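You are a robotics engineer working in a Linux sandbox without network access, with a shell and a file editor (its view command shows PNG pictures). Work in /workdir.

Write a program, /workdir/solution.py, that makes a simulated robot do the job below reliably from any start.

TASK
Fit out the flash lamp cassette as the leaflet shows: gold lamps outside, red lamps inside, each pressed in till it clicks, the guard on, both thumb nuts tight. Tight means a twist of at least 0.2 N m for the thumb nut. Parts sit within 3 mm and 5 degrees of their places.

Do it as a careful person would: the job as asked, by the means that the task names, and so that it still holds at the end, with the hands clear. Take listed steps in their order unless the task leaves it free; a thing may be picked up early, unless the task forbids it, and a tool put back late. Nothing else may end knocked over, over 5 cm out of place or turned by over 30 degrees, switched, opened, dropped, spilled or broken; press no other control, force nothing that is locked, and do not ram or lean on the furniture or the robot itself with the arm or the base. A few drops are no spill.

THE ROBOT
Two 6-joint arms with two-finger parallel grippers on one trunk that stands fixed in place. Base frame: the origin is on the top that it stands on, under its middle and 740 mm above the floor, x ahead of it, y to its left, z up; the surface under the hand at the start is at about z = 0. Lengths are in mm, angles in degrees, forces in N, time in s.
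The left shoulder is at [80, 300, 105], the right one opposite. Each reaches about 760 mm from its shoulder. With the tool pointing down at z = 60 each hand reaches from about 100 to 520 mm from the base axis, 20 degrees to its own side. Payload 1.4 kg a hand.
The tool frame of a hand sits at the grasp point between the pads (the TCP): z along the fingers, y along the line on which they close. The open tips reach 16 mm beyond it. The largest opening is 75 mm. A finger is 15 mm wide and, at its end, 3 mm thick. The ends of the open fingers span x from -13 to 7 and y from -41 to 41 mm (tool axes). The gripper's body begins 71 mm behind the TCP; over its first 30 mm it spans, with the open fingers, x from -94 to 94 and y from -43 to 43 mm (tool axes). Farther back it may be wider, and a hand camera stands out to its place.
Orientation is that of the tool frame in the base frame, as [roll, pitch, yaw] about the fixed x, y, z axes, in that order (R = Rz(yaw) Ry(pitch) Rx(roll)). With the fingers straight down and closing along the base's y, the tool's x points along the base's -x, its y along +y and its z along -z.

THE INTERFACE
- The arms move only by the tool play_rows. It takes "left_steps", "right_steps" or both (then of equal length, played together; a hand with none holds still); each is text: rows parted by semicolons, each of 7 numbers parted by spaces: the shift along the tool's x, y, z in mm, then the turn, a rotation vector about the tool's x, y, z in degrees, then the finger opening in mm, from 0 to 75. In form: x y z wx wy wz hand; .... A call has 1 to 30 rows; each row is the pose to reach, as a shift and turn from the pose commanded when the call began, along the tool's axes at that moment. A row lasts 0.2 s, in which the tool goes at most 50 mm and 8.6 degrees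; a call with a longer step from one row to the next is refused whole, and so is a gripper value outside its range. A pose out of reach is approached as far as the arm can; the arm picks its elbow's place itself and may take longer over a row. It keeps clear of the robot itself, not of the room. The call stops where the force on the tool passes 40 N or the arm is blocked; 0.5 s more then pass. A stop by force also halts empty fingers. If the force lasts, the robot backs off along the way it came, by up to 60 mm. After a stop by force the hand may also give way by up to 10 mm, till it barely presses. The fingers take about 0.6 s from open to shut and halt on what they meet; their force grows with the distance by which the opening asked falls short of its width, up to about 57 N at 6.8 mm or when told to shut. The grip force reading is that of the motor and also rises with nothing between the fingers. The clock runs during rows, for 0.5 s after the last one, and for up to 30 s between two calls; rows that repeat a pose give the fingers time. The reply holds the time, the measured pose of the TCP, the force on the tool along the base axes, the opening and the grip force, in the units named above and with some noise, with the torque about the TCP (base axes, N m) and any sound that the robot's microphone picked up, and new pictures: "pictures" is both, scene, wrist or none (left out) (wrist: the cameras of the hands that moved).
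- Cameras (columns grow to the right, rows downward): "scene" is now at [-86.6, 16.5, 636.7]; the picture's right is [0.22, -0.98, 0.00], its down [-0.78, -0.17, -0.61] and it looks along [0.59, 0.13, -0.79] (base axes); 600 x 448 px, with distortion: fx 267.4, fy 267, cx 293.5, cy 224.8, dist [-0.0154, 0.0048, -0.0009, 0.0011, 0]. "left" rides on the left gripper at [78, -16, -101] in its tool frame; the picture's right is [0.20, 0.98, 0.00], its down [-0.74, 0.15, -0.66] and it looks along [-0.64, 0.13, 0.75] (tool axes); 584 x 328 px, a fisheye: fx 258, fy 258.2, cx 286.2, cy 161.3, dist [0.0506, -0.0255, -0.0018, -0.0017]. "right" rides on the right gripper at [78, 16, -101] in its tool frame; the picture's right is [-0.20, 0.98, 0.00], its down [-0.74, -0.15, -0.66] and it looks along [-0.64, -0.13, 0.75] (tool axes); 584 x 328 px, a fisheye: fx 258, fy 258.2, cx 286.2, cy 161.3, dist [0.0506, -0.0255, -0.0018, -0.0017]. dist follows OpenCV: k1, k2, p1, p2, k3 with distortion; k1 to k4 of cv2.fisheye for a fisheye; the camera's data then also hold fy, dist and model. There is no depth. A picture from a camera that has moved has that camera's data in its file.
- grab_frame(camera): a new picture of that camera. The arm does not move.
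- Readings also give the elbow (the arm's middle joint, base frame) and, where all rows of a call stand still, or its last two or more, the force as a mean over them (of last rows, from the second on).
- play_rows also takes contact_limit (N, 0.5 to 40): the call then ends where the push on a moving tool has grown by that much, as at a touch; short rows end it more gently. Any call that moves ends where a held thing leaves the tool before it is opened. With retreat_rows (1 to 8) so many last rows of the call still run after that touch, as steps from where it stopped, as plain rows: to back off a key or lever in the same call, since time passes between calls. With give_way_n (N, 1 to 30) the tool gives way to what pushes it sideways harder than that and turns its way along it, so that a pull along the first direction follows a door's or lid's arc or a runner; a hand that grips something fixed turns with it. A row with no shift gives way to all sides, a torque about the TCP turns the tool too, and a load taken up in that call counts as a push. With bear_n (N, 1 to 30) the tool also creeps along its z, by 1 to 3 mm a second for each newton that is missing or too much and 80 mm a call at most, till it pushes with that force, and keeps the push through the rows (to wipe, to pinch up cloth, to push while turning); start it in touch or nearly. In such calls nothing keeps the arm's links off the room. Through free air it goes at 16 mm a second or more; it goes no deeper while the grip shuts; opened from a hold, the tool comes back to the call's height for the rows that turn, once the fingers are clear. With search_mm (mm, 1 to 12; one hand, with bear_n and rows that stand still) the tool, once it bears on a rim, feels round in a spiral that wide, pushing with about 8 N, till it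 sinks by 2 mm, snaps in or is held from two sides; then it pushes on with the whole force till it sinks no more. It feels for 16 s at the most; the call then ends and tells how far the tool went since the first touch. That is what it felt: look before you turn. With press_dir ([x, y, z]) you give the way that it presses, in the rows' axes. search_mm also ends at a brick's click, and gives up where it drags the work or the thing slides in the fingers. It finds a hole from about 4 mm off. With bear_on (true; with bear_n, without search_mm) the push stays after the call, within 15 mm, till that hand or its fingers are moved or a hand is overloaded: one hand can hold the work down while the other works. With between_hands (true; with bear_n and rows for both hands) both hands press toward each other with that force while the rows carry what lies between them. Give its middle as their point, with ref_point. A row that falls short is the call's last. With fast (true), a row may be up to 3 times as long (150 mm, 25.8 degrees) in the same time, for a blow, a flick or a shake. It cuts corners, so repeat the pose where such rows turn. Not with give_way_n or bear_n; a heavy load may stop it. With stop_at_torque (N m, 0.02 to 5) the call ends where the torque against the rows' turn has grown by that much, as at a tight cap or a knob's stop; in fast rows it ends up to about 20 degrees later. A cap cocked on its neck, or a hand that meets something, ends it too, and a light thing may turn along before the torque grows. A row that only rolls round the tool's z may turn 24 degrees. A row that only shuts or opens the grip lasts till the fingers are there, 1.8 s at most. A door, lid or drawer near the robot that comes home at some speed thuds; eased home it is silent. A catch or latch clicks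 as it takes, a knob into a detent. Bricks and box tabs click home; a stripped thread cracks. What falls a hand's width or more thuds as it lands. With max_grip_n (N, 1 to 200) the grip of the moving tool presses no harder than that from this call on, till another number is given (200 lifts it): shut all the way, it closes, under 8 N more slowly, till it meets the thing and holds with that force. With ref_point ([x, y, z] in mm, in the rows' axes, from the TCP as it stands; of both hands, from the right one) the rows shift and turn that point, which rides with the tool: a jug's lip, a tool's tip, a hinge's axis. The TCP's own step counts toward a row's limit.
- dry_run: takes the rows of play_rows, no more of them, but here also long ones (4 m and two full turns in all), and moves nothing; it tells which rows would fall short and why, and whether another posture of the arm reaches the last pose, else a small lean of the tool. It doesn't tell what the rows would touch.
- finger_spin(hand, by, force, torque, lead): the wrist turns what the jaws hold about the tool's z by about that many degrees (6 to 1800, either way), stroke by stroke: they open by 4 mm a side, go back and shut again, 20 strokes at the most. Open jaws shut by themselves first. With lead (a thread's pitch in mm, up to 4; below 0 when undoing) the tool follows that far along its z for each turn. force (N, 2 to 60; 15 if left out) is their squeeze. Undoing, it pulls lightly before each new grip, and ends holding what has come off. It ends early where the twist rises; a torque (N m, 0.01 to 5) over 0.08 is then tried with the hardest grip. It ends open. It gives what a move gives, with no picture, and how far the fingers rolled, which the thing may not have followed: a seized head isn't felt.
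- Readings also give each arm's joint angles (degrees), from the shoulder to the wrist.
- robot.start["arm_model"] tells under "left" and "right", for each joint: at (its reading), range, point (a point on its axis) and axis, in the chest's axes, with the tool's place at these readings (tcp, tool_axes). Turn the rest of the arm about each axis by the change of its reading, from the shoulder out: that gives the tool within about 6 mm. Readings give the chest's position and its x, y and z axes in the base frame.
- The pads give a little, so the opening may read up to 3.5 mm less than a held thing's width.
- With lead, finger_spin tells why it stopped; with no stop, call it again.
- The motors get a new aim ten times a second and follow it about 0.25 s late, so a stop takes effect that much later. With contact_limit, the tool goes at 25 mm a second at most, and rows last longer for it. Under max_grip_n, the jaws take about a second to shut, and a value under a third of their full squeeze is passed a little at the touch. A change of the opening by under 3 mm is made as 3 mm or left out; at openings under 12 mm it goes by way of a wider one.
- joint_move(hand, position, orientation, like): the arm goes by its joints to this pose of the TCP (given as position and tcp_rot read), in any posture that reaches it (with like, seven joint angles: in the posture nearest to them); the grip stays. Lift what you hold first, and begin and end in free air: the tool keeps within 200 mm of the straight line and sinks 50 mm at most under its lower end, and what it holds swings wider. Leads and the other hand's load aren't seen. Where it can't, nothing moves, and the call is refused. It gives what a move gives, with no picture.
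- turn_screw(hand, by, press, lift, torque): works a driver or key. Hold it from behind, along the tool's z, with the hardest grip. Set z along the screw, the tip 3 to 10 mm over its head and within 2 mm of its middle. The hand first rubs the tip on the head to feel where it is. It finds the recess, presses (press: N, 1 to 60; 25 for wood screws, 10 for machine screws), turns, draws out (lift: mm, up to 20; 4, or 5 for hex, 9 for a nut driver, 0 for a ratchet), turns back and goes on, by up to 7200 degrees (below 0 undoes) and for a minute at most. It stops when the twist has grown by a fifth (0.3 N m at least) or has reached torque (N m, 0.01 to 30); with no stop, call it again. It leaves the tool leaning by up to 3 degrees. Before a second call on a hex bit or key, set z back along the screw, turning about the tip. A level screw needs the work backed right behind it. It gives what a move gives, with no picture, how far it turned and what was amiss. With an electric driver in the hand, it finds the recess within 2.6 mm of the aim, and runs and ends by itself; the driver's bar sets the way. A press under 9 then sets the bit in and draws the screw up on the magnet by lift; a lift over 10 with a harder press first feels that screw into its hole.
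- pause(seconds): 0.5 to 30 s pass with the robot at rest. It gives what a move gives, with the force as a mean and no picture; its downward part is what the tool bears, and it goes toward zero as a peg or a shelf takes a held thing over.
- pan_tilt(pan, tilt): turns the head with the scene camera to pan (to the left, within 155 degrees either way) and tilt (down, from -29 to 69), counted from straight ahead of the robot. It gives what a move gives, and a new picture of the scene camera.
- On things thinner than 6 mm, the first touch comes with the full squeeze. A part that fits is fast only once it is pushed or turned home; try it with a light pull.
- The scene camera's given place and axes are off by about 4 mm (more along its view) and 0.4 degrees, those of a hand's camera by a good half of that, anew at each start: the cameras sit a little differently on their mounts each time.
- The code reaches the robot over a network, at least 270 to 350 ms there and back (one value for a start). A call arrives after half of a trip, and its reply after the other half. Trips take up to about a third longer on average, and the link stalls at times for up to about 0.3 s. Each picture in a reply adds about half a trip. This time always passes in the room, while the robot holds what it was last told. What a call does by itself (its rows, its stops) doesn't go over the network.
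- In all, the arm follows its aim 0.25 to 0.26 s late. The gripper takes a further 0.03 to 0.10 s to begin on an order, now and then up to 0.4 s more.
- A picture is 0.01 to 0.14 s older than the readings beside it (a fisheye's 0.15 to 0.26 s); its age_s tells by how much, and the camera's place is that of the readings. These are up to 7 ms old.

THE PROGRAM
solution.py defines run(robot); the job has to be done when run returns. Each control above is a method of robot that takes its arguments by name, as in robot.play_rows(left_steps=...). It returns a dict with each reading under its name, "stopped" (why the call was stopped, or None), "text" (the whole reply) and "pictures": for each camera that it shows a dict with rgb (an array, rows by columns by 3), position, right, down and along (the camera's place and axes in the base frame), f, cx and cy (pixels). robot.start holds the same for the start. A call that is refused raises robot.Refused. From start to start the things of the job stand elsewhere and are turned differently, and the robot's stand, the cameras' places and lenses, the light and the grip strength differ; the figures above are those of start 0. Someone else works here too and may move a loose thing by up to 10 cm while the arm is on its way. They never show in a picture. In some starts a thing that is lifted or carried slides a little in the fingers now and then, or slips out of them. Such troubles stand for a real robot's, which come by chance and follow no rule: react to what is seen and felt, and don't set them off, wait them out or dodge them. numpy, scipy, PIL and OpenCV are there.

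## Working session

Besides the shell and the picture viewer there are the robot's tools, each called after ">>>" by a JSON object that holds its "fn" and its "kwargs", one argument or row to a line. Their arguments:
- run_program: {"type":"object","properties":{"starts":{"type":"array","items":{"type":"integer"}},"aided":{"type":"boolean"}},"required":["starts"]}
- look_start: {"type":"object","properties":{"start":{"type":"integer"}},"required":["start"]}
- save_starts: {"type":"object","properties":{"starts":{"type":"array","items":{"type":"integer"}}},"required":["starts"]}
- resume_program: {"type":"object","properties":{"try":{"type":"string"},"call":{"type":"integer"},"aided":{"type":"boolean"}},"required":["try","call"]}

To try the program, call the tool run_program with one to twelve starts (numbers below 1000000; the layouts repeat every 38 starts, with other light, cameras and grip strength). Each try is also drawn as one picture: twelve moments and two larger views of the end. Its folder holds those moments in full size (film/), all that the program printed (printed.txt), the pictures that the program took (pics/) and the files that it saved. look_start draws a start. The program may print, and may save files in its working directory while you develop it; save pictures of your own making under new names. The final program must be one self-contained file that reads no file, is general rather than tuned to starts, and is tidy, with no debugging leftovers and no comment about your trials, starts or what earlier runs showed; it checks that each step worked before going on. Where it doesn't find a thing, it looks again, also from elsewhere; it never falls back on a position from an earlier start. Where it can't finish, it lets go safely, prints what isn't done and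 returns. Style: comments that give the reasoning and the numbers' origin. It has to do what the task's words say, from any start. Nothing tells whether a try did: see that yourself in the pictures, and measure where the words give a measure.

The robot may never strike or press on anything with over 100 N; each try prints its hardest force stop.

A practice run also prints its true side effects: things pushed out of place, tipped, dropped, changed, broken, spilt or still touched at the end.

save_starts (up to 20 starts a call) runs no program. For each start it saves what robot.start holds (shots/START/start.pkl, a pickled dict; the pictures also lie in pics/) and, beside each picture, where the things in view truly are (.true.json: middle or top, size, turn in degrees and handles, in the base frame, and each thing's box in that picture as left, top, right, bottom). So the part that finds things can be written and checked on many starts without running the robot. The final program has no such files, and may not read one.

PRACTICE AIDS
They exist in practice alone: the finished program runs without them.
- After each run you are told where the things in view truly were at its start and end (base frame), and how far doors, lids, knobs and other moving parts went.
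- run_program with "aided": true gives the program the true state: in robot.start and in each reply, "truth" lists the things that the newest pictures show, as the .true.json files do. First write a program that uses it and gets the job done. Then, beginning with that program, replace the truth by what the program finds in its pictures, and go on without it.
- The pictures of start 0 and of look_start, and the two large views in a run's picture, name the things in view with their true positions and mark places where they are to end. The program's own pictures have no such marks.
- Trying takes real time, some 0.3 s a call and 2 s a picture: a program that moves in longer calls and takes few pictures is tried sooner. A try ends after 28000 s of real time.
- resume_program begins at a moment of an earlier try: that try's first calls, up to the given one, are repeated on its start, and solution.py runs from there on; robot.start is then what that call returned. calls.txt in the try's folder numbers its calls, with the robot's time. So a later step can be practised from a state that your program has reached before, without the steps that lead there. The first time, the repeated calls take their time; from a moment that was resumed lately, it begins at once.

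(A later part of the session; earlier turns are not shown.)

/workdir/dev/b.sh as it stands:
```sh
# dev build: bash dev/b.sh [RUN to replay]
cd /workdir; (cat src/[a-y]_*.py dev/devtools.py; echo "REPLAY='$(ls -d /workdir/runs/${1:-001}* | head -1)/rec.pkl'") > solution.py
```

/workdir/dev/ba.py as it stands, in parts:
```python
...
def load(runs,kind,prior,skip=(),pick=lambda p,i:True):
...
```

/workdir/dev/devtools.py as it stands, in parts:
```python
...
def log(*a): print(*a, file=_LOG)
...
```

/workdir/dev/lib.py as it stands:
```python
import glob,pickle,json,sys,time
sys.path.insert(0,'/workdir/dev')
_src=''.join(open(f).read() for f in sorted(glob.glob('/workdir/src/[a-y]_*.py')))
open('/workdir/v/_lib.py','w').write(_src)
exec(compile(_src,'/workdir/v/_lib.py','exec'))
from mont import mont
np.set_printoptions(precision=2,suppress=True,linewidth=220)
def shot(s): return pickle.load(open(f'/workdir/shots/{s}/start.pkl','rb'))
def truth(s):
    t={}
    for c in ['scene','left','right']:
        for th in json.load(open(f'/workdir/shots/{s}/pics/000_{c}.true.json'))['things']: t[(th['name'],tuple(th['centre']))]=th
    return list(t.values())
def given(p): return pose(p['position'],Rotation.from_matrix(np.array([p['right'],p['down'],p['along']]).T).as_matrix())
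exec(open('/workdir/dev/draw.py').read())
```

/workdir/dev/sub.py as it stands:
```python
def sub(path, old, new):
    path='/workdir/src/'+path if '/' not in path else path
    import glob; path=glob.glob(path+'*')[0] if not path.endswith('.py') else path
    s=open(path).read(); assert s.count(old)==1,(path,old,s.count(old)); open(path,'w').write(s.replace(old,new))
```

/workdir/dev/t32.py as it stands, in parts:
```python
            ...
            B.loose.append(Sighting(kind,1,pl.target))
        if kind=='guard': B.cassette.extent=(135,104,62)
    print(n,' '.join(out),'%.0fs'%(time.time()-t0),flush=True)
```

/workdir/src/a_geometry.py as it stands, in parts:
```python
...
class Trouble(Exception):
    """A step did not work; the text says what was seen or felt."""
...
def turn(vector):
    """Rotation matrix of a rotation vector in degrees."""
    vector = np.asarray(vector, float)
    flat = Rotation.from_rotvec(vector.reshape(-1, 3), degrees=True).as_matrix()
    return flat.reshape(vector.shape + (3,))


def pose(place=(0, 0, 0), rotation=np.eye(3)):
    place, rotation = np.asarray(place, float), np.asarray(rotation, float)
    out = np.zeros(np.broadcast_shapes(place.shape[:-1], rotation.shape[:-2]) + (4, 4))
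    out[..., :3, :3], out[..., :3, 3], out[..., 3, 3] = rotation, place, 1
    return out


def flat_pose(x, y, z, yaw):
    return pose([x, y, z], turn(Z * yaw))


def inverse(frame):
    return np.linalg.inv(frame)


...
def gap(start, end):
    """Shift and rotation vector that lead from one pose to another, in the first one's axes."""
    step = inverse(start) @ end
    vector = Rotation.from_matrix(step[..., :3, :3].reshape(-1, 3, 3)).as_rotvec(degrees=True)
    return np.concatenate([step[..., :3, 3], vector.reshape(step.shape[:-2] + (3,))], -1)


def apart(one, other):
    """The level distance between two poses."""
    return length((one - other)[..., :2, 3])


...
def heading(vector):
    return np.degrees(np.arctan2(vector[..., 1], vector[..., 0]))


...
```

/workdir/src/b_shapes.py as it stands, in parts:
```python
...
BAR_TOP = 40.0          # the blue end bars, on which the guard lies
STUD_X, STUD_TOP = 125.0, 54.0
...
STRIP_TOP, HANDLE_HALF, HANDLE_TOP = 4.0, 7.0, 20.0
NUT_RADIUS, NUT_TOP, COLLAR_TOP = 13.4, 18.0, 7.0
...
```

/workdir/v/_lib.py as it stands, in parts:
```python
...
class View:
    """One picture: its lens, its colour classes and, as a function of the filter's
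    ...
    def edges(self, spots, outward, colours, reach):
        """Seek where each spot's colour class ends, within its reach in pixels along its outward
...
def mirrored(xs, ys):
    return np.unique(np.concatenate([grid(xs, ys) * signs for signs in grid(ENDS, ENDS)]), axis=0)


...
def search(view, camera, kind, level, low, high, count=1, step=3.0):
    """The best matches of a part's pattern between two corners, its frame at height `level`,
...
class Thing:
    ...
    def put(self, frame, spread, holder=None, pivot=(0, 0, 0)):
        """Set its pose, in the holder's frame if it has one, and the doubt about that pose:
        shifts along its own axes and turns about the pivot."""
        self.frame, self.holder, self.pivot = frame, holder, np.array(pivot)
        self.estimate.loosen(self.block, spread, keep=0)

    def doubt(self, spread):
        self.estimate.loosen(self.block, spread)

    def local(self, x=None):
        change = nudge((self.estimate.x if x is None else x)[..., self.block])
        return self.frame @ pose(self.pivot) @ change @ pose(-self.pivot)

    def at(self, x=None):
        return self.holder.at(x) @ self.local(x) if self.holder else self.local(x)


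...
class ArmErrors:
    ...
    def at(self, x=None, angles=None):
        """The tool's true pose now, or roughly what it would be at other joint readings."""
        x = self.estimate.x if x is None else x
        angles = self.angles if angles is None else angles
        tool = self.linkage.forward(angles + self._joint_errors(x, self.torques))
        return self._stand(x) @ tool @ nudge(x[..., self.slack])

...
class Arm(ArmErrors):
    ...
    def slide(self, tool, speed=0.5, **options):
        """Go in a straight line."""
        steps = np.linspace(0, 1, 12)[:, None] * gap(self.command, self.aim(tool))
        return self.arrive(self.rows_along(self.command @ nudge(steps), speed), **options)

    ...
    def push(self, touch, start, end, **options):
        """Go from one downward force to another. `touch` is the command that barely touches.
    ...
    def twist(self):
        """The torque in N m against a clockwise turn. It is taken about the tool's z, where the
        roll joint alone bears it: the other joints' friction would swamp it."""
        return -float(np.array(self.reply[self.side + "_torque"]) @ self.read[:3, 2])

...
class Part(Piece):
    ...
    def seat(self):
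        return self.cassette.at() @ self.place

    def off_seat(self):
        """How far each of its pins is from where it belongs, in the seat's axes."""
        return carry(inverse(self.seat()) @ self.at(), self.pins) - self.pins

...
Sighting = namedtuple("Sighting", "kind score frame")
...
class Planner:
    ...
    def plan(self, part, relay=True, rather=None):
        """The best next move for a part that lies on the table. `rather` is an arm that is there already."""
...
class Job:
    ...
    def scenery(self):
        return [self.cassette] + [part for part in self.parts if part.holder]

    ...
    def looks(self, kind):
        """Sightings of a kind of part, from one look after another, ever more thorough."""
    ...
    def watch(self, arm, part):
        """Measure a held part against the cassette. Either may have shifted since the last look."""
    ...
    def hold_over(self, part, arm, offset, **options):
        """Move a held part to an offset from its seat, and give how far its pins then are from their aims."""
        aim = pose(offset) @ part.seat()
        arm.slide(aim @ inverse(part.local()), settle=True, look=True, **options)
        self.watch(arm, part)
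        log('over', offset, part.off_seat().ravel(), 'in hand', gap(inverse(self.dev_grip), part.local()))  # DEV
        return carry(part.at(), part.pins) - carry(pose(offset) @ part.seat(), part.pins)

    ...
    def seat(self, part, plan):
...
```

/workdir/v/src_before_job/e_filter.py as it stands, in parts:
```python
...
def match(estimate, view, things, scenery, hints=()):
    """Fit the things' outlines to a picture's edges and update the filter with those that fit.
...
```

View /workdir/runs/022_start0/film.png

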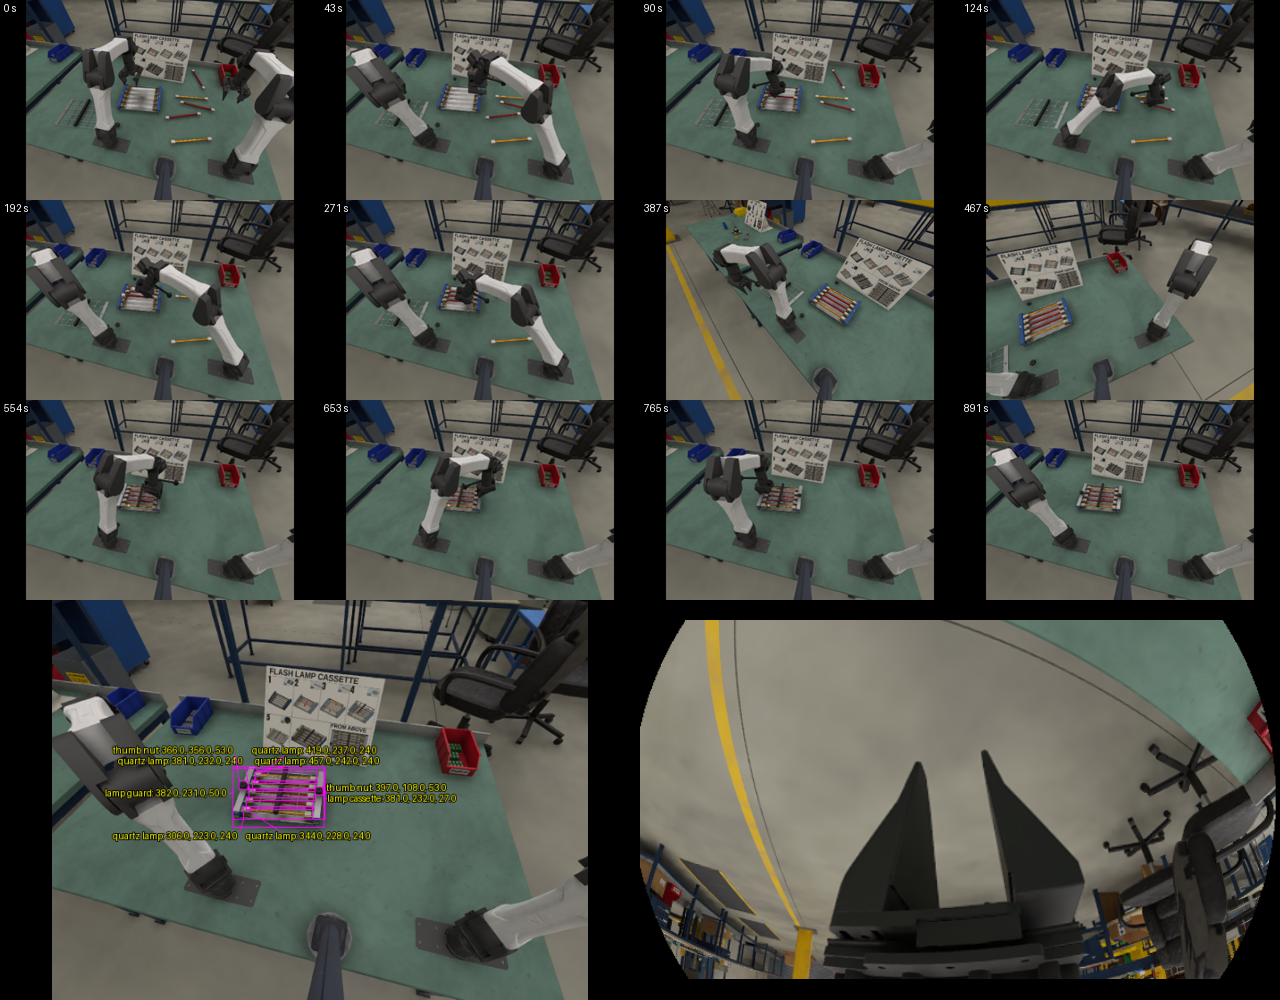

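```bash
cd /workdir && cat > dev/t46.py <<'E'
import glob,re,sys,numpy as np
for d in sorted(glob.glob('/workdir/runs/%s*'%sys.argv[1])):
    L=open(d+'/log.txt').read().split('\n'); print(d[-10:])
    for i,l in enumerate(L):
        if l.startswith('PLAN'): plan=re.sub(r"['{}:_]|pitch|roll|back|home cost",'',l[5:l.index('}')])
        if l.startswith('over') and re.match(r'over \[ *\S+ +\S+ +-',l) and plan[:2] in('re','go'):
            b=re.findall(r'\[([^\]]*)\]',l); j=i-1
            while 'in cass' not in L[j] : j-=1
            k=j
            while not L[k].startswith('  ['): k-=1
            m=re.search(r'in cass (\[.*?\]) tilt (\d+) err (\[.*?\])',L[j]); v=[float(a) for a in b[1].split()]
            print('%4d %-34s est z %4.1f/%4.1f true %s t%s err %s hand %s'%(i,' '.join(plan.split()),v[2],v[5],m[1],m[2],m[3],' '.join(b[2].split())),re.search(r'F (\[.*?\])',L[k])[1])
E
python3 dev/t46.py 022
```

```text
022_start0
  50 red left 0.0 10.0, 0.0, 42.0       est z  2.4/ 3.0 true [ 0.  0. 26.] t1 err [ 1.4 -0.2  0.7] hand -0.9 0.2 0.2 2.6 0. 0.2 [ 0.5 -1.2  2.3]
  90 red left 0.1 20.0, 0.0, 42.0       est z  4.8/-1.8 true [  0.3 -38.3  27. ] t1 err [ 3.4 -0.4 -1.5] hand -2.3 0.6 -0.9 1.3 1.6 0.4 [-0.2  1.   2.5]
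 135 red right 0.6 30.0, -6.0, 42.0     est z  1.5/ 9.9 true [ 0.5 37.2 29. ] t3 err [-1.3  0.3  0.7] hand -0.9 -0.5 1.7 0.9 -1.8 -0.6 [-2.4 -2.6 -1. ]
 147 red right 0.6 30.0, -6.0, 42.0     est z  2.0/ 7.2 true [ 0.5 37.2 28. ] t2 err [-1.3 -0.2  0.6] hand -0.8 -0.7 2.4 2.1 -2.7 -0.7 [-1.1 -0.3  0.3]
 165 red right 0.6 30.0, -6.0, 42.0     est z  8.5/14.6 true [ 6.7 38.5 35. ] t3 err [-1.4 -0.5  0.5] hand -1.3 -0.8 2.4 3.5 -3. -0.5 [-1.7 -1.8  1.1]
 174 red right 0.6 30.0, -6.0, 42.0     est z  2.1/ 4.8 true [-0.5 37.3 27. ] t2 err [-1.1 -0.6  0.4] hand -1.3 -0.5 2. 4.1 -2.7 -0.3 [ 0.6  0.7 -0.4]
 210 gold left 0.1 15.0, 0.0, 42.0      est z  2.0/ 4.4 true [ -0.3 -76.5  27. ] t1 err [ 1.2 -0.2  0.2] hand -2.8 0.5 -0.1 1.6 0.2 0.2 [-1.3  0.5  1.6]
 243 gold left 0.2 20.0, 6.0, 42.0      est z  3.5/-0.9 true [ 0.2 75.5 26. ] t1 err [ 2.1 -0.3 -0.7] hand -1.6 0.5 -0.9 1.7 1.4 0.3 [-2.1  0.5  2.1]
022_start1
  53 red left 0.0 10.0, 0.0, 42.0       est z  2.2/ 1.5 true [ 0.  0. 26.] t1 err [ 0.7 -0.5 -0.2] hand -0.8 0.5 0.1 3.7 0.2 0.1 [-0.3 -0.6  1.7]
  87 red left 0.0 10.0, 0.0, 42.0       est z  3.2/ 2.6 true [ -1.  -38.1  27. ] t1 err [ 1.7 -0.4 -0.1] hand 1.7 0.4 0.3 2.1 -0.1 0.1 [-0.6  0.2  0.6]
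 123 red left 0.1 10.0, 6.0, 42.0       est z  2.8/ 4.1 true [ 0.  38.1 27. ] t2 err [ 1.4 -0.4  0.5] hand -1.4 0.1 0.6 3.1 -0.5 -0. [-0.2 -0.3  3.1]
 161 gold left 0.4 20.0, 6.0, 54.0      est z  3.4/ 4.3 true [ -1.  -76.2  27. ] t2 err [ 1.4 -0.7  0.8] hand -0.1 0.6 -0.6 -3. 0.7 0.6 [-1.9 -0.4  2.3]
 205 gold right 0.4 25.0, 0.0, 42.0     est z  2.4/ 1.1 true [ 1.  76.2 26. ] t0 err [-2.1 -0.6 -0.2] hand -1.2 -0.5 -0.4 -1.5 1.1 -0.5 [-0.2 -1.8  0.2]
022_start3
  56 red right 0.0 10.0, 0.0, 42.0      est z  4.4/ 5.3 true [-0.1 -1.  29. ] t3 err [-0.8  0.5 -0.1] hand -1.7 -0. 0.1 -2.5 0.3 0. [-3.  -1.2  0.7]
  99 red right 0.1 10.0, -6.0, 42.0     est z  4.4/ 4.9 true [  0.3 -38.1  28. ] t2 err [-0.5 -0.7  0.7] hand -0.3 -0.1 -0. -2.2 0. -0.1 [0.8 0.6 1.8]
 134 red right 0.0 10.0, 0.0, 42.0      est z  2.5/ 5.9 true [-0.4 37.1 28. ] t2 err [-0.1  0.8  0.2] hand -1.1 -0. 0.8 -2.9 -0.8 0. [-1.1 -1.6  1.3]
 143 red right 0.0 10.0, 0.0, 42.0      est z  5.1/ 3.1 true [ 0.6 37.  29. ] t2 err [-1.6  0.9 -0.9] hand -1.6 -0.1 0.2 -3.8 0.1 0. [0.1 0.4 1.7]
 190 gold right 0.6 10.0, -12.0, 42.0   est z  5.4/ 6.2 true [ -0.3 -76.2  29. ] t4 err [-0.6 -0.8  0.8] hand -2.9 -0.3 0.2 -2.4 -0.3 -0.3 [-3.  -2.2 -0.7]
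 208 gold right 0.6 10.0, -12.0, 42.0   est z  4.6/ 7.1 true [ -0.3 -76.2  29. ] t3 err [-0.9 -1.   0.8] hand -2.9 -0.4 0.4 -2. -0.5 -0.3 [ 0.4 -0.4  0. ]
 220 gold right 0.6 10.0, -12.0, 42.0   est z  3.8/13.1 true [  5.7 -75.6  32. ] t6 err [-1.  -1.2  0.4] hand -3.1 -0.3 1.6 -1.4 -2. -0.2 [-1.2 -0.6  1.6]
 229 gold right 0.6 10.0, -12.0, 42.0   est z  4.3/ 7.1 true [ -1.3 -76.1  29. ] t3 err [-0.4 -0.9  0.7] hand -2.8 -0.2 1.6 -1.3 -2.3 -0. [-3.5 -1.6  0.8]
 271 gold right 0.8 20.0, -12.0, 42.0   est z  4.5/ 3.7 true [ -0.3 -76.2  28. ] t2 err [-1.  -0.8  0.1] hand -2.2 -0.5 -0.7 -0.6 0.9 -0.7 [ 1.2 -0.7  1.9]
 308 gold right 0.0 10.0, 0.0, 42.0     est z  3.4/ 2.7 true [ 0.2 75.2 27. ] t2 err [-1.1  0.4  0.1] hand -2.7 -0.1 -0.3 -1.5 0.6 -0.1 [-2.1 -0.8  1.3]
022_start4
  47 red left 0.0 10.0, 0.0, 42.0       est z  4.0/ 1.7 true [-1.1 -0.9 28. ] t2 err [ 2.   0.2 -1.1] hand -1.3 0.4 -0.8 2.1 1.2 0.2 [-2.5  0.9  1.9]
  81 red right 0.6 25.0, -6.0, 54.0     est z  2.4/ 4.7 true [ -0.3 -38.1  27. ] t1 err [-0.3 -0.1  0.6] hand -1.5 0.2 0.8 1.1 -0.4 -0.1 [-2.8 -2.8 -0.4]
 125 red right 0.1 15.0, -6.0, 42.0     est z  3.4/ 3.2 true [ 0.2 37.1 27. ] t1 err [-0.7  0.8  0.3] hand -0.7 0. 0.1 -0.4 -0.2 0. [ 0.1 -0.5  1.2]
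 166 gold left 0.6 20.0, -6.0, 42.0     est z  2.0/ 1.5 true [ -0.6 -76.2  26. ] t1 err [ 1.6 -0.  -0.2] hand -2.2 0.4 -0.4 0.8 1. 0.1 [0.8 0.8 1.1]
 203 gold right 0.0 15.0, 0.0, 42.0     est z  5.5/-4.3 true [ 0.6 75.2 27. ] t1 err [-3.7  0.4 -2.4] hand -3.7 -0.5 -2.6 -2.3 3.5 -0.2 [1.5 0.9 1.6]
022_start5
  63 red right 0.4 5.0, 6.0, 30.0       est z  3.8/ 2.0 true [ 0.  0. 27.] t2 err [-1.1 -0.2 -0.1] hand -1.2 -0.3 -0.1 -2.8 0.7 0.2 [0.8 0.8 1.9]
  96 red left 0.0 10.0, 0.0, 42.0       est z  1.3/ 6.7 true [  0.3 -38.   28. ] t3 err [-1.  0.  0.] hand 0.1 0.2 1.2 3.8 -1.1 -0.1 [-0.9 -1.4  1.7]
 105 red left 0.0 10.0, 0.0, 42.0       est z  1.9/ 5.0 true [  0.3 -38.   27. ] t2 err [-1.4 -0.1  0.4] hand -0. 0.2 1.8 5. -1.6 -0. [0.2 0.5 0.9]
 146 red right 0.5 10.0, 12.0, 42.0     est z  3.8/ 2.0 true [ 0.7 38.  26. ] t1 err [-2.7  0.5  0.9] hand -2. 0.4 -1.2 -0.9 1.3 0.6 [ 0.6 -0.4  0.6]
 179 gold right 0.0 10.0, 0.0, 42.0     est z  1.3/ 6.5 true [  0.7 -76.   28. ] t2 err [-1.1 -0.5 -0.1] hand -1. -0.6 1.5 -3.3 -1.4 -0.1 [-0.4  0.1  1.6]
 191 gold right 0.0 10.0, 0.0, 42.0     est z  1.7/ 6.2 true [  0.7 -76.   28. ] t3 err [-1.6 -0.7 -0. ] hand -1.3 -0.7 1.7 -3.9 -1.4 -0.2 [1.  1.7 1.8]
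 200 gold right 0.0 10.0, 0.0, 42.0     est z  3.7/ 9.4 true [  6.7 -75.1  32. ] t5 err [-2.7 -0.8 -1.4] hand -2.3 -0.7 1.9 -4.6 -1.5 -0.3 [ 0.1 -0.2  2.8]
 218 gold right 0.0 10.0, 0.0, 42.0     est z  3.6/ 4.3 true [ -0.3 -76.   29. ] t4 err [-2.3 -0.  -1. ] hand -2.4 -0.8 1.7 -4.4 -1. -0.4 [-0.7 -0.2  1.8]
 251 gold right 0.2 20.0, 6.0, 42.0     est z  2.4/ 1.9 true [ 0.3 76.  27. ] t1 err [-1.7  0.2 -0.8] hand -1.2 -0.1 -0.3 -1.3 0.8 0.1 [-0.2 -1.1  0.6]
022_start6
  53 red right 0.0 10.0, 0.0, 42.0      est z  5.2/ 0.8 true [ 0.  0. 28.] t2 err [ 1.8  0.7 -1. ] hand -1.6 -0.5 -0.7 -3.4 1.3 -0.4 [0.2 1.4 2.8]
 105 red right 0.1 20.0, 0.0, 42.0      est z  4.5/-1.7 true [  0.3 -38.1  27. ] t2 err [ 3.   0.9 -1.6] hand -3.4 -0.8 -1.9 -1.6 2.7 -0.6 [-1.3 -0.6  1.7]
 147 red right 0.1 10.0, 0.0, 42.0      est z  4.7/ 5.5 true [ 0.7 38.2 28. ] t2 err [0.2 0.5 1.1] hand -0.6 -0.3 0.3 -2.4 -0.2 -0.3 [-1.2 -0.6  2.1]
 156 red right 0.1 10.0, 0.0, 42.0      est z  4.5/ 3.0 true [ 0.7 38.2 28. ] t2 err [ 1.   0.3 -0.3] hand -1.2 -0.4 -0.3 -2.6 0.7 -0.4 [-0.1  0.8  1.8]
 199 gold left 0.2 15.0, -6.0, 42.0     est z  2.6/-0.5 true [ -0.3 -76.3  26. ] t1 err [ 1.6  0.1 -0.9] hand -1.3 0.4 -1. 1.7 1.7 0.1 [-2.1  0.7  0.7]
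 236 gold right 0.0 10.0, 0.0, 42.0     est z  2.5/ 4.3 true [ 0.4 75.3 27. ] t2 err [0.5 1.  0.4] hand -3.1 -0.3 -0.1 -1.4 0.2 -0.3 [-1.9  0.1  1.6]
```

```bash
cd /workdir && for d in runs/022*; do echo $d $(grep -A1 "tips at" $d/log.txt | grep pic | sed -E 's/.*\| (....).*\/(-?[0-9]+)\/([0-9]+) err.*/\1:\3/' | tr '\n' ' '); done; sed -n 268,290p runs/022_start0/log.txt | cut -c1-230; echo; sed -n 68,80p runs/022_start6/log.txt | cut -c1-230
```

```text
runs/022_start0 red :0 red :0 red :0 gold:0 gold:0 guar:0 guar:0 nut :0 nut :0 nut :0
runs/022_start1 red :0 red :0 red :0 gold:1 gold:0 guar:0 nut :0 nut :0
runs/022_start3 red :0 red :0 red :0 gold:0 gold:0 gold:0 guar:0 nut :0 nut :0 nut :0
runs/022_start4 red :0 red :0 red :0 gold:0 gold:1 guar:0 nut :0 nut :0
runs/022_start5 red :0 red :0 red :0 gold:0 gold:0 guar:0 nut :0 nut :0 nut :0
runs/022_start6 red :0 red :0 red :0 red :0 gold:0 gold:0 guar:0 nut :0 nut :0
PLAN guard left home cost 0.0 {'_pitch': 6.0, '_back': 0.0} [186.9 558.4] -> [377.6 230.3] 0.0
  [ 414.3] l 13 [182.1 558.7  42.3] F [0.3 0.3 0.8] w 40.0 g 0 tw -0.01    
  pic 063 see guar 0.99/438 | guar [195 559  10]/97/0 err [-8.3 -0.4  0.1]
  [ 418.0] l 13 [182.2 558.   18.2] F [-0.2 -2.   2.3] w 40.0 g 0 tw 0.03    
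  [ 419.8] l  3 [182.4 557.4  18.2] F [0.4 0.2 3.1] w 13.7 g 57 tw 0.03    
  tips at 1.0
  pic 064 see guar 0.96/380 | guar [195 559  10]/97/0 err [-7.9 -0.9 -0.1]
  [ 422.0] l  5 [181.  554.4  37.8] F [-0.2  0.2 -4.5] w 13.7 g 57 tw -0.02    
  [ 423.6] l  5 [181.3 555.8  99.1] F [-0.8 -1.7 -2. ] w 0.0 g 44 tw 0.00  stopped in row 5 (left hand): the held thing left the tool; the commanded pose is now the   
TROUBLE the guard has slipped out of the fingers
  [ 426.5] l 10 [227.4 540.2 132.9] F [-0.7  0.1 -0.3] w 0.0 g 44 tw -0.00    
stock: cassette 0.68 [375. 230.] leaflet 1.00 [588. 170.]
   nut 1.00 156,301 nut 0.98 543,334
  [ 432.1] l 10 [-15.7 584.6 128.6] F [ 0.1 -0.5 -0.7] w 0.0 g 43 tw -0.04    
stock: cassette 0.71 [375. 233.] leaflet 1.00 [588. 170.]
   nut 0.99 156,304 nut 0.99 540,334
  [ 437.7] l 10 [226.7 540.6 133.6] F [-0.9 -1.6 -1.5] w 0.0 g 43 tw 0.04    
  [ 440.5] r 10 [ -21.2 -596.6  126.8] F [ 0.5  0.6 -0.1] w 30.0 g 0 tw 0.05    
stock: cassette 0.80 [375. 227.] leaflet 1.00 [588. 170.]
   nut 1.00 156,301 nut 0.99 543,331
  [ 446.6] r 10 [ 231.4 -552.   130. ] F [-0.6  0.2 -0.8] w 30.0 g 0 tw 0.01    
  [ 450.9] l 17 [267.9 580.2 144.8] F [-0.9 -1.8 -1.4] w 74.5 g 0 tw 0.01    
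  pic 065 sweep  | 

  pic 017 find red 0.98/132 | red [ 571 -320    9]/-49/0 err [-6.1  2.8 -0. ]
PLAN red right home cost 0.0 {'_pitch': 10.0, '_roll': 0.0, '_back': 42.0} [ 564.9 -317.2] -> [404.4  48.2] 0.0
  [ 121.0] r 13 [ 534.  -282.7   40.5] F [-0.5 -0.5  0.1] w 29.8 g 0 tw 0.00    
  pic 018 see red 0.96/170 | red [ 571 -320    9]/-49/0 err [-6.   2.9 -0. ]
  [ 124.7] r 13 [ 533.9 -282.8   17.6] F [-1.8  0.7  1. ] w 29.8 g 0 tw 0.00    
  [ 126.5] r  3 [ 533.  -283.4   17.8] F [ 4.2 -0.1  2.8] w 11.2 g 56 tw 0.05    
  tips at 0.2
  pic 019 see red 0.96/92 | red [ 570 -321    9]/-48/0 err [-6.5  3.6  0. ]
  [ 128.4] r  5 [ 532.3 -283.7   41.6] F [-5.  -0.4 -2. ] w 0.0 g 43 tw 0.00  stopped in row 5 (right hand): the held thing left the tool; the commanded pose is now the  
TROUBLE the red lamp has slipped out of the fingers
  [ 130.1] r  3 [ 532.4 -283.5   41.5] F [0.2 0.1 0.1] w 30.0 g 0 tw 0.03    
  [ 132.0] r  5 [ 532.3 -283.2   68.4] F [-7.9 -0.3 -2. ] w 30.0 g 0 tw 0.00    
  [ 133.7] r  4 [ 531.  -283.2   88.3] F [9.3 0.  2.9] w 30.0 g 0 tw 0.03    
```

```bash
cd /workdir && grep -h "refused\|PLAN nut\|PLAN gu" runs/022_start3/log.txt | cut -c1-150; echo; grep -h "refused\|PLAN" runs/022_start5/log.txt | head -13 | cut -c1-150; echo; grep -h "PLAN gu" runs/022_start1/log.txt;  grep -h "PLAN nut" runs/022_start6/log.txt; grep -h -A60 "PLAN nut" runs/022_start6/log.txt | sed -n 14,48p | cut -c1-200
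```

```text
PLAN guard left home cost 2.3 {'_pitch': 18.0, '_back': 0.0} [411.4 328. ] -> [437.5 -13. ] 0.0
PLAN nut right home cost 0.1 {'_pitch': 5.0} [191.   99.4] -> [ 446.4 -137.8] 190.0
  refused row 2 of 4 + 2 [112.5 234.1  43.1]
  refused row 2 of 4 + 2 [112.7 233.6  43. ]
  refused row 1 of 4 + 2 [111.8 233.9  42.9]
  refused row 2 of 4 + 2 [112.2 234.5  43.1]
  refused row 1 of 4 + 2 [112.3 233.5  43.1]
  refused row 4 of 4 + 2 [ 142.5 -119.6   43. ]
PLAN nut left RELAY cost 3.0 {'_pitch': -30.0} [115.1 234.5] -> [ 140. -120.] 0
  refused row 4 of 4 + 2 [ 143.3 -139.4   42.9]
  refused row 4 of 4 + 2 [ 143.3 -140.6   42.9]
PLAN nut left RELAY cost 1.9 {'_pitch': -15.0} [163.  274.3] -> [ 140. -140.] 0
PLAN nut left home cost 0.1 {'_pitch': 5.0} [ 139.2 -140. ] -> [428.  110.8] 190.0

  refused row 3 of 4 + 2 [  99.4 -148.2   42.6]
  refused row 3 of 4 + 2 [  98.1 -147.9   43.1]
  refused row 3 of 4 + 2 [ 111.6 -150.9   42.1]
  refused row 2 of 4 + 2 [  85.6 -145.1   43.1]
  refused row 3 of 4 + 2 [ 100.2 -146.2   44. ]
  refused row 3 of 4 + 2 [  89.  -144.9   42.3]
  refused row 3 of 4 + 2 [  76.  -142.9   42.6]
  refused row 3 of 4 + 2 [ 101.7 -147.7   42.9]
  refused row 3 of 4 + 2 [  98.7 -145.7   44.5]
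  refused row 2 of 4 + 2 [ 108.2 -150.1   43.1]
  refused row 3 of 4 + 2 [ 112.5 -149.    43.5]
PLAN red right home cost 0.9 {'_pitch': 5.0, '_roll': 6.0, '_back': 30.0} [ 144.3 -158.3] -> [343.7  87.6] 0.0
PLAN red right home cost 0.4 {'_pitch': 5.0, '_roll': 6.0, '_back': 30.0} [ 146.  -158.1] -> [343.7  87.7] 0.0

PLAN guard left home cost 2.0 {'_pitch': 6.0, '_back': 0.0} [418.  595.6] -> [394.8 216.3] 0.0
PLAN nut left home cost 3.7 {'_pitch': 35.0} [316.3 165.9] -> [524.1  -0.6] 90.0
PLAN nut left home cost 0.0 {'_pitch': 0.0} [157.5  82.4] -> [275.4  19.8] 190.0
over [ 0.  0. 16.] [-0.3 -1.5 21.6] in hand [-0.6 -0.1 -0.1 -0.   1.   0. ]
  [ 469.3] l 12 [517.5  -1.8  76.3] F [-2.8  1.6 -2. ] w 25.8 g 56 tw 0.03    
  pic 070 see cass 0.81/113 guar 0.56/219 nut 0.77/30 |  guar in cass [ 0.1 -1.  50. ] tilt 0 err [-0.2  0.5  0. ] nut in cass [-123.5    0.2   68. ] tilt 1 err [-1.3 -1.1 -0.4]
over [0. 0. 8.] [0.  0.9 8.6] in hand [-0.6  0.1  0.  -0.   1.   0. ]
  [ 473.1] l 12 [517.5  -2.7  73.8] F [ 1.5 -1.1  0.9] w 25.8 g 56 tw 0.03    
  pic 071 see cass 0.82/118 guar 0.57/217 nut 0.80/30 |  guar in cass [ 0.1 -1.  50. ] tilt 0 err [-0.2  0.5  0. ] nut in cass [-122.7    2.3   66. ] tilt 1 err [-1.7 -1.7 -0.9]
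over [0. 0. 8.] [-0.9 -0.4  6.1] in hand [-0.7  0.1  0.1 -0.   1.2  0. ]
  [ 476.8] l 12 [518.8  -2.2  77.7] F [-0.5  0.7 -0.1] w 25.8 g 56 tw 0.01    
  pic 072 see cass 0.83/107 guar 0.52/215 nut 0.77/30 |  guar in cass [ 0.1 -1.  50. ] tilt 0 err [-0.3  0.4  0. ] nut in cass [-124.5    0.2   70. ] tilt 1 err [-1.5 -0.7 -0.8]
over [0. 0. 8.] [ 1.   0.2 10.2] in hand [-0.7  0.1  0.   0.1  1.4  0. ]
  [ 480.5] l 12 [517.8  -1.2  71. ] F [ 0.4 -0.8  0. ] w 25.8 g 56 tw -0.00    
  pic 073 see cass 0.79/127 guar 0.57/212 nut 0.90/30 |  guar in cass [ 0.1 -1.  50. ] tilt 0 err [-0.3  0.4  0. ] nut in cass [-123.5    0.2   62. ] tilt 1 err [-1.4 -1.3 -0.1]
over [0. 0. 8.] [0.2 1.1 2.9] in hand [-0.7  0.1  0.   0.1  1.5  0. ]
  [ 484.2] l 12 [518.4  -2.1  66.9] F [ 3.7 -3.3  0.7] w 25.8 g 56 tw -0.26    
  pic 074 see cass 0.75/138 guar 0.59/214 nut 0.97/30 |  guar in cass [-0.9 -1.1 50. ] tilt 0 err [0.7 0.5 0. ] nut in cass [-125.5    0.1   59. ] tilt 0 err [-0.6 -0.5 -0.5]
over [-0. -0. -2.] [ 0.9  0.  -0.5] in hand [-0.9  0.1 -0.1 -0.1  3.2  0. ]
  [ 488.3] l  8 [523.    5.9  66.5] F [-2.6  0.7 -0.9] w 25.8 g 56 tw 0.03 {'fast': True, 'stop_at_torque': 0.15}   
friction 0.03
  [ 492.6] l 16 [518.1  -2.7  67.1] F [-0.3  0.  -0.8] w 43.8 g 0 tw 0.01 {'fast': True}   
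  pic 075 see cass 0.77/137 guar 0.58/209 nut 0.88/49 |  guar in cass [-0.9 -1.1 50. ] tilt 0 err [0.7 0.5 0. ] nut in cass [-125.6    1.1   59. ] tilt 0 err [ 0.5 -1.  -0.3]
  [ 496.6] l  8 [522.7   5.7  66.5] F [-6.8  3.  -0.5] w 25.8 g 56 tw 0.01 {'fast': True, 'stop_at_torque': 0.15}   
friction 0.01
  [ 500.8] l 16 [516.6  -2.7  68.3] F [-2.5  0.5 -0.3] w 43.8 g 0 tw -0.01 {'fast': True}   
  pic 076 see cass 0.78/138 guar 0.59/205 nut 0.88/49 |  guar in cass [-0.9 -1.1 50. ] tilt 0 err [0.7 0.4 0. ] nut in cass [-125.6    1.1   58. ] tilt 0 err [ 0.6 -1.   0.4]
  [ 505.1] l  8 [522.3   7.2  67.7] F [-5.6  2.9 -0.2] w 25.5 g 55 tw 0.15 {'fast': True, 'stop_at_torque': 0.15}   
friction 0.15
  [ 509.4] l 16 [517.3  -2.2  66.4] F [-1.2 -0.5 -1.3] w 43.5 g 0 tw 0.01 {'fast': True}   
  pic 077 see cass 0.74/137 guar 0.57/207 nut 0.90/49 |  guar in cass [-0.9 -1.1 50. ] tilt 0 err [ 0.7  0.4 -0. ] nut in cass [-125.6    1.1   58. ] tilt 0 err [ 0.5 -1.   0.2]
  [ 513.9] l  8 [522.4   6.   65.9] F [-8.9  4.3 -0.1] w 25.5 g 56 tw 0.11 {'fast': True, 'stop_at_torque': 0.15}   
friction 0.11
  [ 518.2] l 16 [517.   -1.4  63.3] F [ 2.2 -0.6  0.4] w 44.5 g 0 tw 0.06 {'fast': True}   
  pic 078 see cass 0.76/152 guar 0.59/202 nut 0.88/49 |  guar in cass [-0.9 -1.1 50. ] tilt 0 err [ 0.6  0.4 -0. ] nut in cass [-125.5    0.1   58. ] tilt 0 err [0.4 0.1 0.1]
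  [ 522.1] l  8 [522.5   6.9  63. ] F [-7.4  3.2  0. ] w 25.5 g 56 tw -0.02 {'fast': True, 'stop_at_torque': 0.15}   
friction -0.02
  [ 526.4] l 16 [517.5  -3.5  70.1] F [-2.6  2.3 -1.1] w 44.5 g 0 tw -0.03 {'fast': True}   
```

```bash
cd /workdir && n=$(grep -n "PLAN nut left RELAY cost 3.0" runs/022_start3/log.txt | cut -d: -f1); sed -n "$((n-10)),$((n+26))p" runs/022_start3/log.txt | cut -c1-200
```

```text
   nut 1.00 117,235
  [ 708.0] l 14 [ 89.1 190.8 125.2] F [2.3 0.1 0.9] w 74.5 g 0 tw -0.01    
find nut 1.00:1.00
  pic 108 find nut 1.00/31 | nut [128 234   9]/38/0 err [-12.9   0.5  -0. ]
  refused row 2 of 4 + 2 [112.5 234.1  43.1]
  refused row 2 of 4 + 2 [112.7 233.6  43. ]
  refused row 1 of 4 + 2 [111.8 233.9  42.9]
  refused row 2 of 4 + 2 [112.2 234.5  43.1]
  refused row 1 of 4 + 2 [112.3 233.5  43.1]
  refused row 4 of 4 + 2 [ 142.5 -119.6   43. ]
PLAN nut left RELAY cost 3.0 {'_pitch': -30.0} [115.1 234.5] -> [ 140. -120.] 0
  [ 718.8] l 14 [110.4 233.5  42.8] F [ 0.5 -0.7 -0.6] w 43.8 g 0 tw 0.03    
  pic 109 see nut 0.00/48 | nut [176 274   9]/38/0 err [-60.9 -39.5  -0. ]
  [ 720.9] l  5 [110.5 233.   67. ] F [ 0.1  0.1 -1.5] w 43.8 g 0 tw -0.05    
  [ 722.6] l  4 [116.3 223.4  91.7] F [ 0.2  0.6 -1.4] w 43.8 g 0 tw 0.01    
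  [ 724.6] l  5 [ 94.6 178.5 128.3] F [ 0.5  0.9 -1.4] w 74.5 g 0 tw -0.04    
find nut 
  pic 110 find  | nut [176 274   9]/38/0 err [-60.9 -39.5  -0. ]
  [ 729.5] l 19 [-24.3 586.6 133.9] F [ 0.8 -3.4 -1.7] w 74.5 g 0 tw -0.00    
stock: cassette 0.07 [429. -10.] leaflet 1.00 [604. -50.]
   nut 1.00 162,271
  [ 736.3] l 15 [150.2 234.2 117.9] F [1.6 0.7 1. ] w 74.5 g 0 tw -0.02    
find nut 1.00:1.00
  pic 111 find nut 1.00/32 | nut [176 274   9]/38/0 err [-13.    0.3  -0. ]
  refused row 4 of 4 + 2 [ 143.3 -139.4   42.9]
  refused row 4 of 4 + 2 [ 143.3 -140.6   42.9]
PLAN nut left RELAY cost 1.9 {'_pitch': -15.0} [163.  274.3] -> [ 140. -140.] 0
  [ 743.5] l 13 [157.3 272.2  42.2] F [-0.6  0.7 -0.1] w 43.8 g 0 tw 0.02    
  pic 112 see nut 1.00/49 | nut [176 274   9]/38/0 err [-12.7   0.7  -0. ]
  [ 747.2] l 13 [161.4 272.4  19.2] F [2.3 0.3 5.4] w 43.8 g 0 tw -0.02    
  [ 748.8] l  3 [160.6 273.6  19.2] F [1.7 0.7 5.2] w 25.5 g 54 tw 0.00    
  tips at 1.3
  pic 113 see nut 0.94/31 | nut [175 274   9]/38/0 err [-11.7   1.   -0. ]
  [ 750.9] l  5 [160.6 272.7  42.2] F [-1.1  0.6 -1.7] w 25.5 g 54 tw -0.03    
  [ 752.7] l  5 [161.5 271.7  92.1] F [-0.1  0.2 -1.7] w 25.5 g 54 tw -0.04    
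  [ 756.4] l 14 [ 135.9 -138.3  107.4] F [-2.2  4.3 -1.6] w 25.5 g 55 tw -0.00    
  [ 758.3] l  5 [ 136.7 -142.1   44. ] F [ 0.6 -1.6  1. ] w 25.5 g 54 tw -0.01    
```

```bash
cd /workdir && cat > dev/t47.py <<'E'
import pickle,glob,sys,numpy as np,re
from scipy.spatial.transform import Rotation as R
def loadall(p):
    f=open(p,'rb'); out=[]
    while True:
        try: out.append(pickle.load(f))
        except EOFError: return out
for d in sorted(glob.glob('/workdir/runs/%s*'%sys.argv[1])):
    rec={round(r[1]['time'],1):r[1] for r in loadall(d+'/rec.pkl') if r[0]=='play_rows'}
    L=open(d+'/log.txt').read().split('\n'); out=[]; fr=[]
    for i,l in enumerate(L):
        if l.startswith('PLAN nut'): out=[re.search(r'_pitch.: (\S+)\}',l)[1]]; fr=[]
        if l.startswith('friction'): fr.append(float(l.split()[1]))
        if l.startswith('probe') or 'stop_at_torque' in l and 'stopped' in l:
            m=re.match(r'  \[ *([\d.]+)\] (.)',L[i-1] if l.startswith('probe') else l); r=rec[float(m[1])]; s={'l':'left','r':'right'}[m[2]]
            T=r['truth']; T=T['things'] if isinstance(T,dict) and 'things' in T else T
            if isinstance(T,dict): T=[t for v in T.values() for t in (v['things'] if isinstance(v,dict) else v)]
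            n=min((t for t in T if t['name']=='thumb nut'),key=lambda t:np.linalg.norm(np.array(t['centre'])-r[s+'_position']))
            out.append('%s:%d'%(l.split()[-1] if l.startswith('probe') else 'S',n['yaw']))
        if l.startswith('DONE thumb'): print(d[-7:],'n%d fr %.2f (%.2f..%.2f)'%(len(fr),np.median(fr),min(fr),max(fr)),' '.join(out[:1]+out[1:][-12:]),'| stops',sum(o[0]=='S' for o in out))
E
python3 dev/t47.py 022
```

```text
_start0 n14 fr 0.06 (-0.02..0.09) 0.0 S:179 0.15:177 0.18:172 0.27:168 0.38:163 | stops 1
_start0 n11 fr 0.02 (-0.06..0.07) 0.0 S:-160 0.14:-162 0.16:-162 0.23:-165 0.24:-169 0.29:-173 0.39:-177 | stops 1
_start1 n11 fr 0.05 (0.00..0.08) 0.0 S:131 0.19:130 0.22:126 0.12:125 0.20:125 0.28:123 0.31:119 | stops 1
_start1 n11 fr 0.04 (0.00..0.09) 0.0 S:-167 0.12:-169 0.21:-173 0.29:-177 0.30:179 0.36:175 | stops 1
_start3 n11 fr -0.02 (-0.06..0.07) 5.0 S:100 0.32:98 | stops 1
_start3 n11 fr 0.05 (-0.01..0.09) 5.0 S:122 0.08:120 0.18:115 0.27:111 0.30:106 | stops 1
_start4 n12 fr 0.03 (-0.13..0.10) 10.0 S:109 0.22:107 0.40:103 | stops 1
_start4 n11 fr 0.02 (-0.03..0.11) 0.0 S:10 0.16:8 0.24:3 0.32:-1 | stops 1
_start5 n11 fr 0.04 (-0.03..0.10) 0.0 S:26 0.14:24 0.23:20 0.29:15 0.32:11 | stops 1
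_start5 n13 fr 0.04 (-0.05..0.15) 10.0 S:160 0.23:158 0.23:153 0.33:149 | stops 1
_start6 n23 fr 0.04 (-0.11..0.15) 35.0 0.05:-3 0.11:-8 0.08:-13 0.05:-18 0.08:-23 0.04:-28 0.08:-33 S:104 0.07:101 0.26:97 0.19:92 0.31:87 | stops 2
_start6 n11 fr 0.03 (-0.00..0.09) 0.0 S:29 0.19:28 0.25:23 0.30:19 0.40:15 | stops 1
```

```bash
cd /workdir && cat > dev/e2.py <<'E'
import sys; sys.path.insert(0,'/workdir/dev')
from sub import sub
sub('h_', '[[2, 1, 0.2, 2, 0.1, 0.7], [1.5, 0.1, 0.15, 0.5, 0.2, 0.1], [4, 0.3, 3, 3, 3, 0.5]]', '[[2, 1, 0.2, 0.2, 0.1, 0.7], [1.5, 0.1, 0.15, 0, 0.2, 0.1], [4, 0.3, 3, 0, 3, 0.5]]')
sub('k_', '''        """Move a held part to an offset from its seat, and give how far its pins then are from their aims."""
        aim = pose(offset) @ part.seat()
        arm.slide(aim @ inverse(part.local()), settle=True, look=True, **options)
        self.watch(arm, part)
''', '''        """Move a held part to an offset from its seat, and give how far its pins then are from their aims."""
        arm.slide(pose(offset) @ part.seat() @ inverse(part.local()), settle=True, look=True)
        self.watch(arm, part)
''')
sub('k_', 'def hold_over(self, part, arm, offset, **options):', 'def hold_over(self, part, arm, offset):')
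sub('k_', '''            part.doubt(part.slip * (0, 0, 0, 0.5, 0.5, 0))      # a touch may tilt it in the jaws
            self.hold_over(part, arm, aside - self.SINK / 2 * Z, speed=0.25, free=False)
            if part.off_seat()[:, 2].max() < part.entered:
                return
''', '''            arm.slide(pose(aside - self.SINK / 2 * Z) @ part.seat() @ inverse(part.local()),
                      speed=0.25, settle=True, free=False)
            touch = arm.command
            arm.push(touch, 0, 4, look=True)    # enough to bring both its ends down
            part.doubt(part.slip * (0, 0, 0, 0.3, 0.3, 0))      # this may tilt it in the jaws
            self.watch(arm, part)
            log('over', aside - 2 * Z, part.off_seat().ravel(), 'in hand', gap(inverse(self.dev_grip), part.local()))  # DEV
            arm.push(touch, 4, 0)
            if arm.clicks or part.off_seat()[:, 2].max() < part.entered:
                return
''')
sub('k_', '''        frictions, probes = [], 0''', '''        frictions, twists, probes = [], [0], 0''')
sub('k_', '''                    twist = arm.twist() - np.median(frictions or 0.1)
                    log('probe', angle, 'twist %.2f' % twist)  # DEV
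                    if twist > 0.3:
                        return
                    probes = 5 if twist > 0.1 else probes - 1''', '''                    twists.append(arm.twist() - np.median(frictions or 0.1))
                    log('probe', angle, 'twist %.2f' % twists[-1])  # DEV
                    if min(twists[-2:]) > 0.3:      # 0.2 is asked for, and a reading is good to 0.05
                        return
                    probes = 5 if twists[-1] > 0.1 else probes - 1''')
sub('j_', '''        plans = []
        for arm in self.arms:
            # Laying''', '''        onward += (apart(spots, part.at()) + apart(spots, part.seat())) / 2000
        plans = []
        for arm in self.arms:
            # Laying''')
# the place where a part fell is looked at first
sub('k_', '''    def looks(self, kind):
        """Sightings of a kind of part, from one look after another, ever more thorough."""
        pan, tilt''', '''    def looks(self, part):
        """Sightings of such a part, from one look after another, ever more thorough."""
        kind = part.kind
        if part.holder:     # it has slipped out of a hand, so it should lie below
            fallen = part.at()
            yield [Sighting(kind, 1, flat_pose(*fallen[:2, 3], part.level, heading(fallen[:3, 0])))]
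        pan, tilt''')
sub('k_', 'self.looks(part.kind)', 'self.looks(part)')
sub('g_', '''            kind, self.load = self.load.name, None
            raise Trouble(f"the {kind} has slipped out of the fingers")''', '''            part, self.load = self.load, None
            part.put(part.at(), np.zeros(6))
            part.fallen = True
            raise Trouble(f"the {part.name} has slipped out of the fingers")''')
sub('k_', '''        if part.holder:     # it has slipped out of a hand, so it should lie below
            fallen = part.at()
            yield [Sighting(kind, 1, flat_pose(*fallen[:2, 3], part.level, heading(fallen[:3, 0])))]''', '''        if part.fallen:
            part.fallen, last = False, part.at()
            yield [Sighting(kind, 1, flat_pose(*last[:2, 3], part.level, heading(last[:3, 0])))]''')
sub('h_', '        self.done = False\n', '        self.done = self.fallen = False\n')
# the cassette's look with the guard on
sub('c_', '''    "nut": [''', '''    "guarded": [(0.25, "dark", 55, mirrored([0], range(6, 95, 11))),
                (0.25, "pale", 44, mirrored((119, 131), range(24, 95, 14))),
                (0.20, "red", 25, mirrored(range(40, 84, 12), (0, 38))),
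                (0.15, "gold", 25, mirrored(range(40, 84, 12), [76])),
                (0.15, "table", 0, np.concatenate([mirrored([175], range(10, 95, 28)), mirrored((0, 100), [140])]))],
    "nut": [''')
sub('h_', '''    level, turns = 0.0, pose(rotation=turn(np.outer([0, 180], Z)))
''', '''    level, turns = 0.0, pose(rotation=turn(np.outer([0, 180], Z)))

    @property
    def pattern(self):
        return self.kind
''')
sub('h_', '''    extent, least_score = (135.0, 104.0, STUD_TOP), 0.35
''', '''    least_score, guard = 0.35, None

    @property
    def pattern(self):
        return "guarded" if self.guard else "cassette"

    @property
    def extent(self):
        return 135.0, 104.0, BAR_TOP + STRIP_TOP + NUT_TOP if self.guard else STUD_TOP
''')
sub('k_', 'search(view, camera, piece.kind, piece.level', 'search(view, camera, piece.pattern, piece.level')
sub('k_', 'search(view, camera, "cassette", 0,', 'search(view, camera, self.cassette.pattern, 0,')
sub('k_', '''            self.cassette.extent = (*self.cassette.extent[:2], BAR_TOP + STRIP_TOP + NUT_TOP)''', '''            self.cassette.guard = part''')
sub('k_', '''        marks = [self.cassette] + [other for other in self.parts if other.done and other.kind == "guard"]
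''', '''        marks = self.cassette.marks()
''')
sub('k_', '''[thing for thing in self.scenery() if thing.kind in ("cassette", "guard")] + [nut]''', 'self.cassette.marks() + [nut]')
sub('h_', '''    @property
    def extent(self):''', '''    def marks(self):
        """What tells its place in a picture: the guard hides most of its edges."""
        return [self, self.guard] if self.guard else [self]

    @property
    def extent(self):''')
E
python3 dev/e2.py; sed -i "s/        if kind=='guard': B.cassette.extent=(135,104,62)/        if kind=='guard': B.cassette.guard=part/" dev/t32.py
cat > dev/t48.py <<'E'
exec(open('/workdir/dev/lib.py').read())
def loadall(p):
    f=open(p,'rb'); out=[]
    while True:
        try: out.append(pickle.load(f))
        except EOFError: return out
for d in sorted(glob.glob('/workdir/runs/022*')):
    R=[r[1] for r in loadall(d+'/rec.pkl') if r[0]=='pan_tilt']; out=[]
    for r in R[-4:]:
        p=r['pictures']['scene']; C=given(p); v=View(p,lambda x:C,None)
        out.append(' / '.join('%.2f %d,%d,%d'%(s,*f[:2,3],heading(f[:3,0])) for k in ('cassette','guarded') for s,f in search(v,C,k,0,(120,-400),(600,450))))
    print(d[-7:],' | '.join(out))
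E
python3 dev/t48.py; timeout 500 python3 dev/fake2.py 3 2>&1 | tail -5
```

```text
_start0 0.80 375,227,98 / 0.09 378,236,96 | 0.04 372,227,94 / 0.74 378,230,98 | 0.04 372,227,94 / 0.74 378,230,98 | 0.04 375,233,98 / 0.75 378,230,98
_start1 0.83 402,215,88 / -0.04 408,230,84 | 0.83 402,215,88 / 0.09 405,230,86 | 0.06 399,209,86 / 0.76 408,215,88 | 0.06 396,209,86 / 0.76 408,215,88
_start3 0.05 429,-10,92 / 0.75 438,-7,94 | 0.05 429,-10,92 / 0.77 438,-7,94 | 0.07 429,-10,94 / 0.80 435,-10,94 | 0.05 429,-10,92 / 0.77 438,-7,94
_start4 0.78 393,143,94 / -0.03 378,446,96 | 0.78 393,143,94 / 0.07 396,155,94 | 0.05 384,143,94 / 0.80 399,143,94 | 0.05 384,143,94 / 0.80 399,143,94
_start5 0.83 342,83,0 / 0.21 366,80,0 | 0.27 336,80,2 / 0.83 345,80,0 | 0.27 336,80,2 / 0.83 345,80,0 | 0.28 330,74,0 / 0.83 345,80,0
_start6 0.79 402,8,174 / 0.20 426,5,176 | 0.79 402,8,174 / 0.33 426,5,176 | 0.36 390,5,176 / 0.79 408,5,176 | 0.38 390,5,176 / 0.79 408,5,174
3 ok calls 204 time 635 pics 85 clear (-20, 284) room (5, 94.00000000000001) cpu 2
```

```bash
cd /workdir && bash dev/b.sh 022
```

```text
(no output)
```

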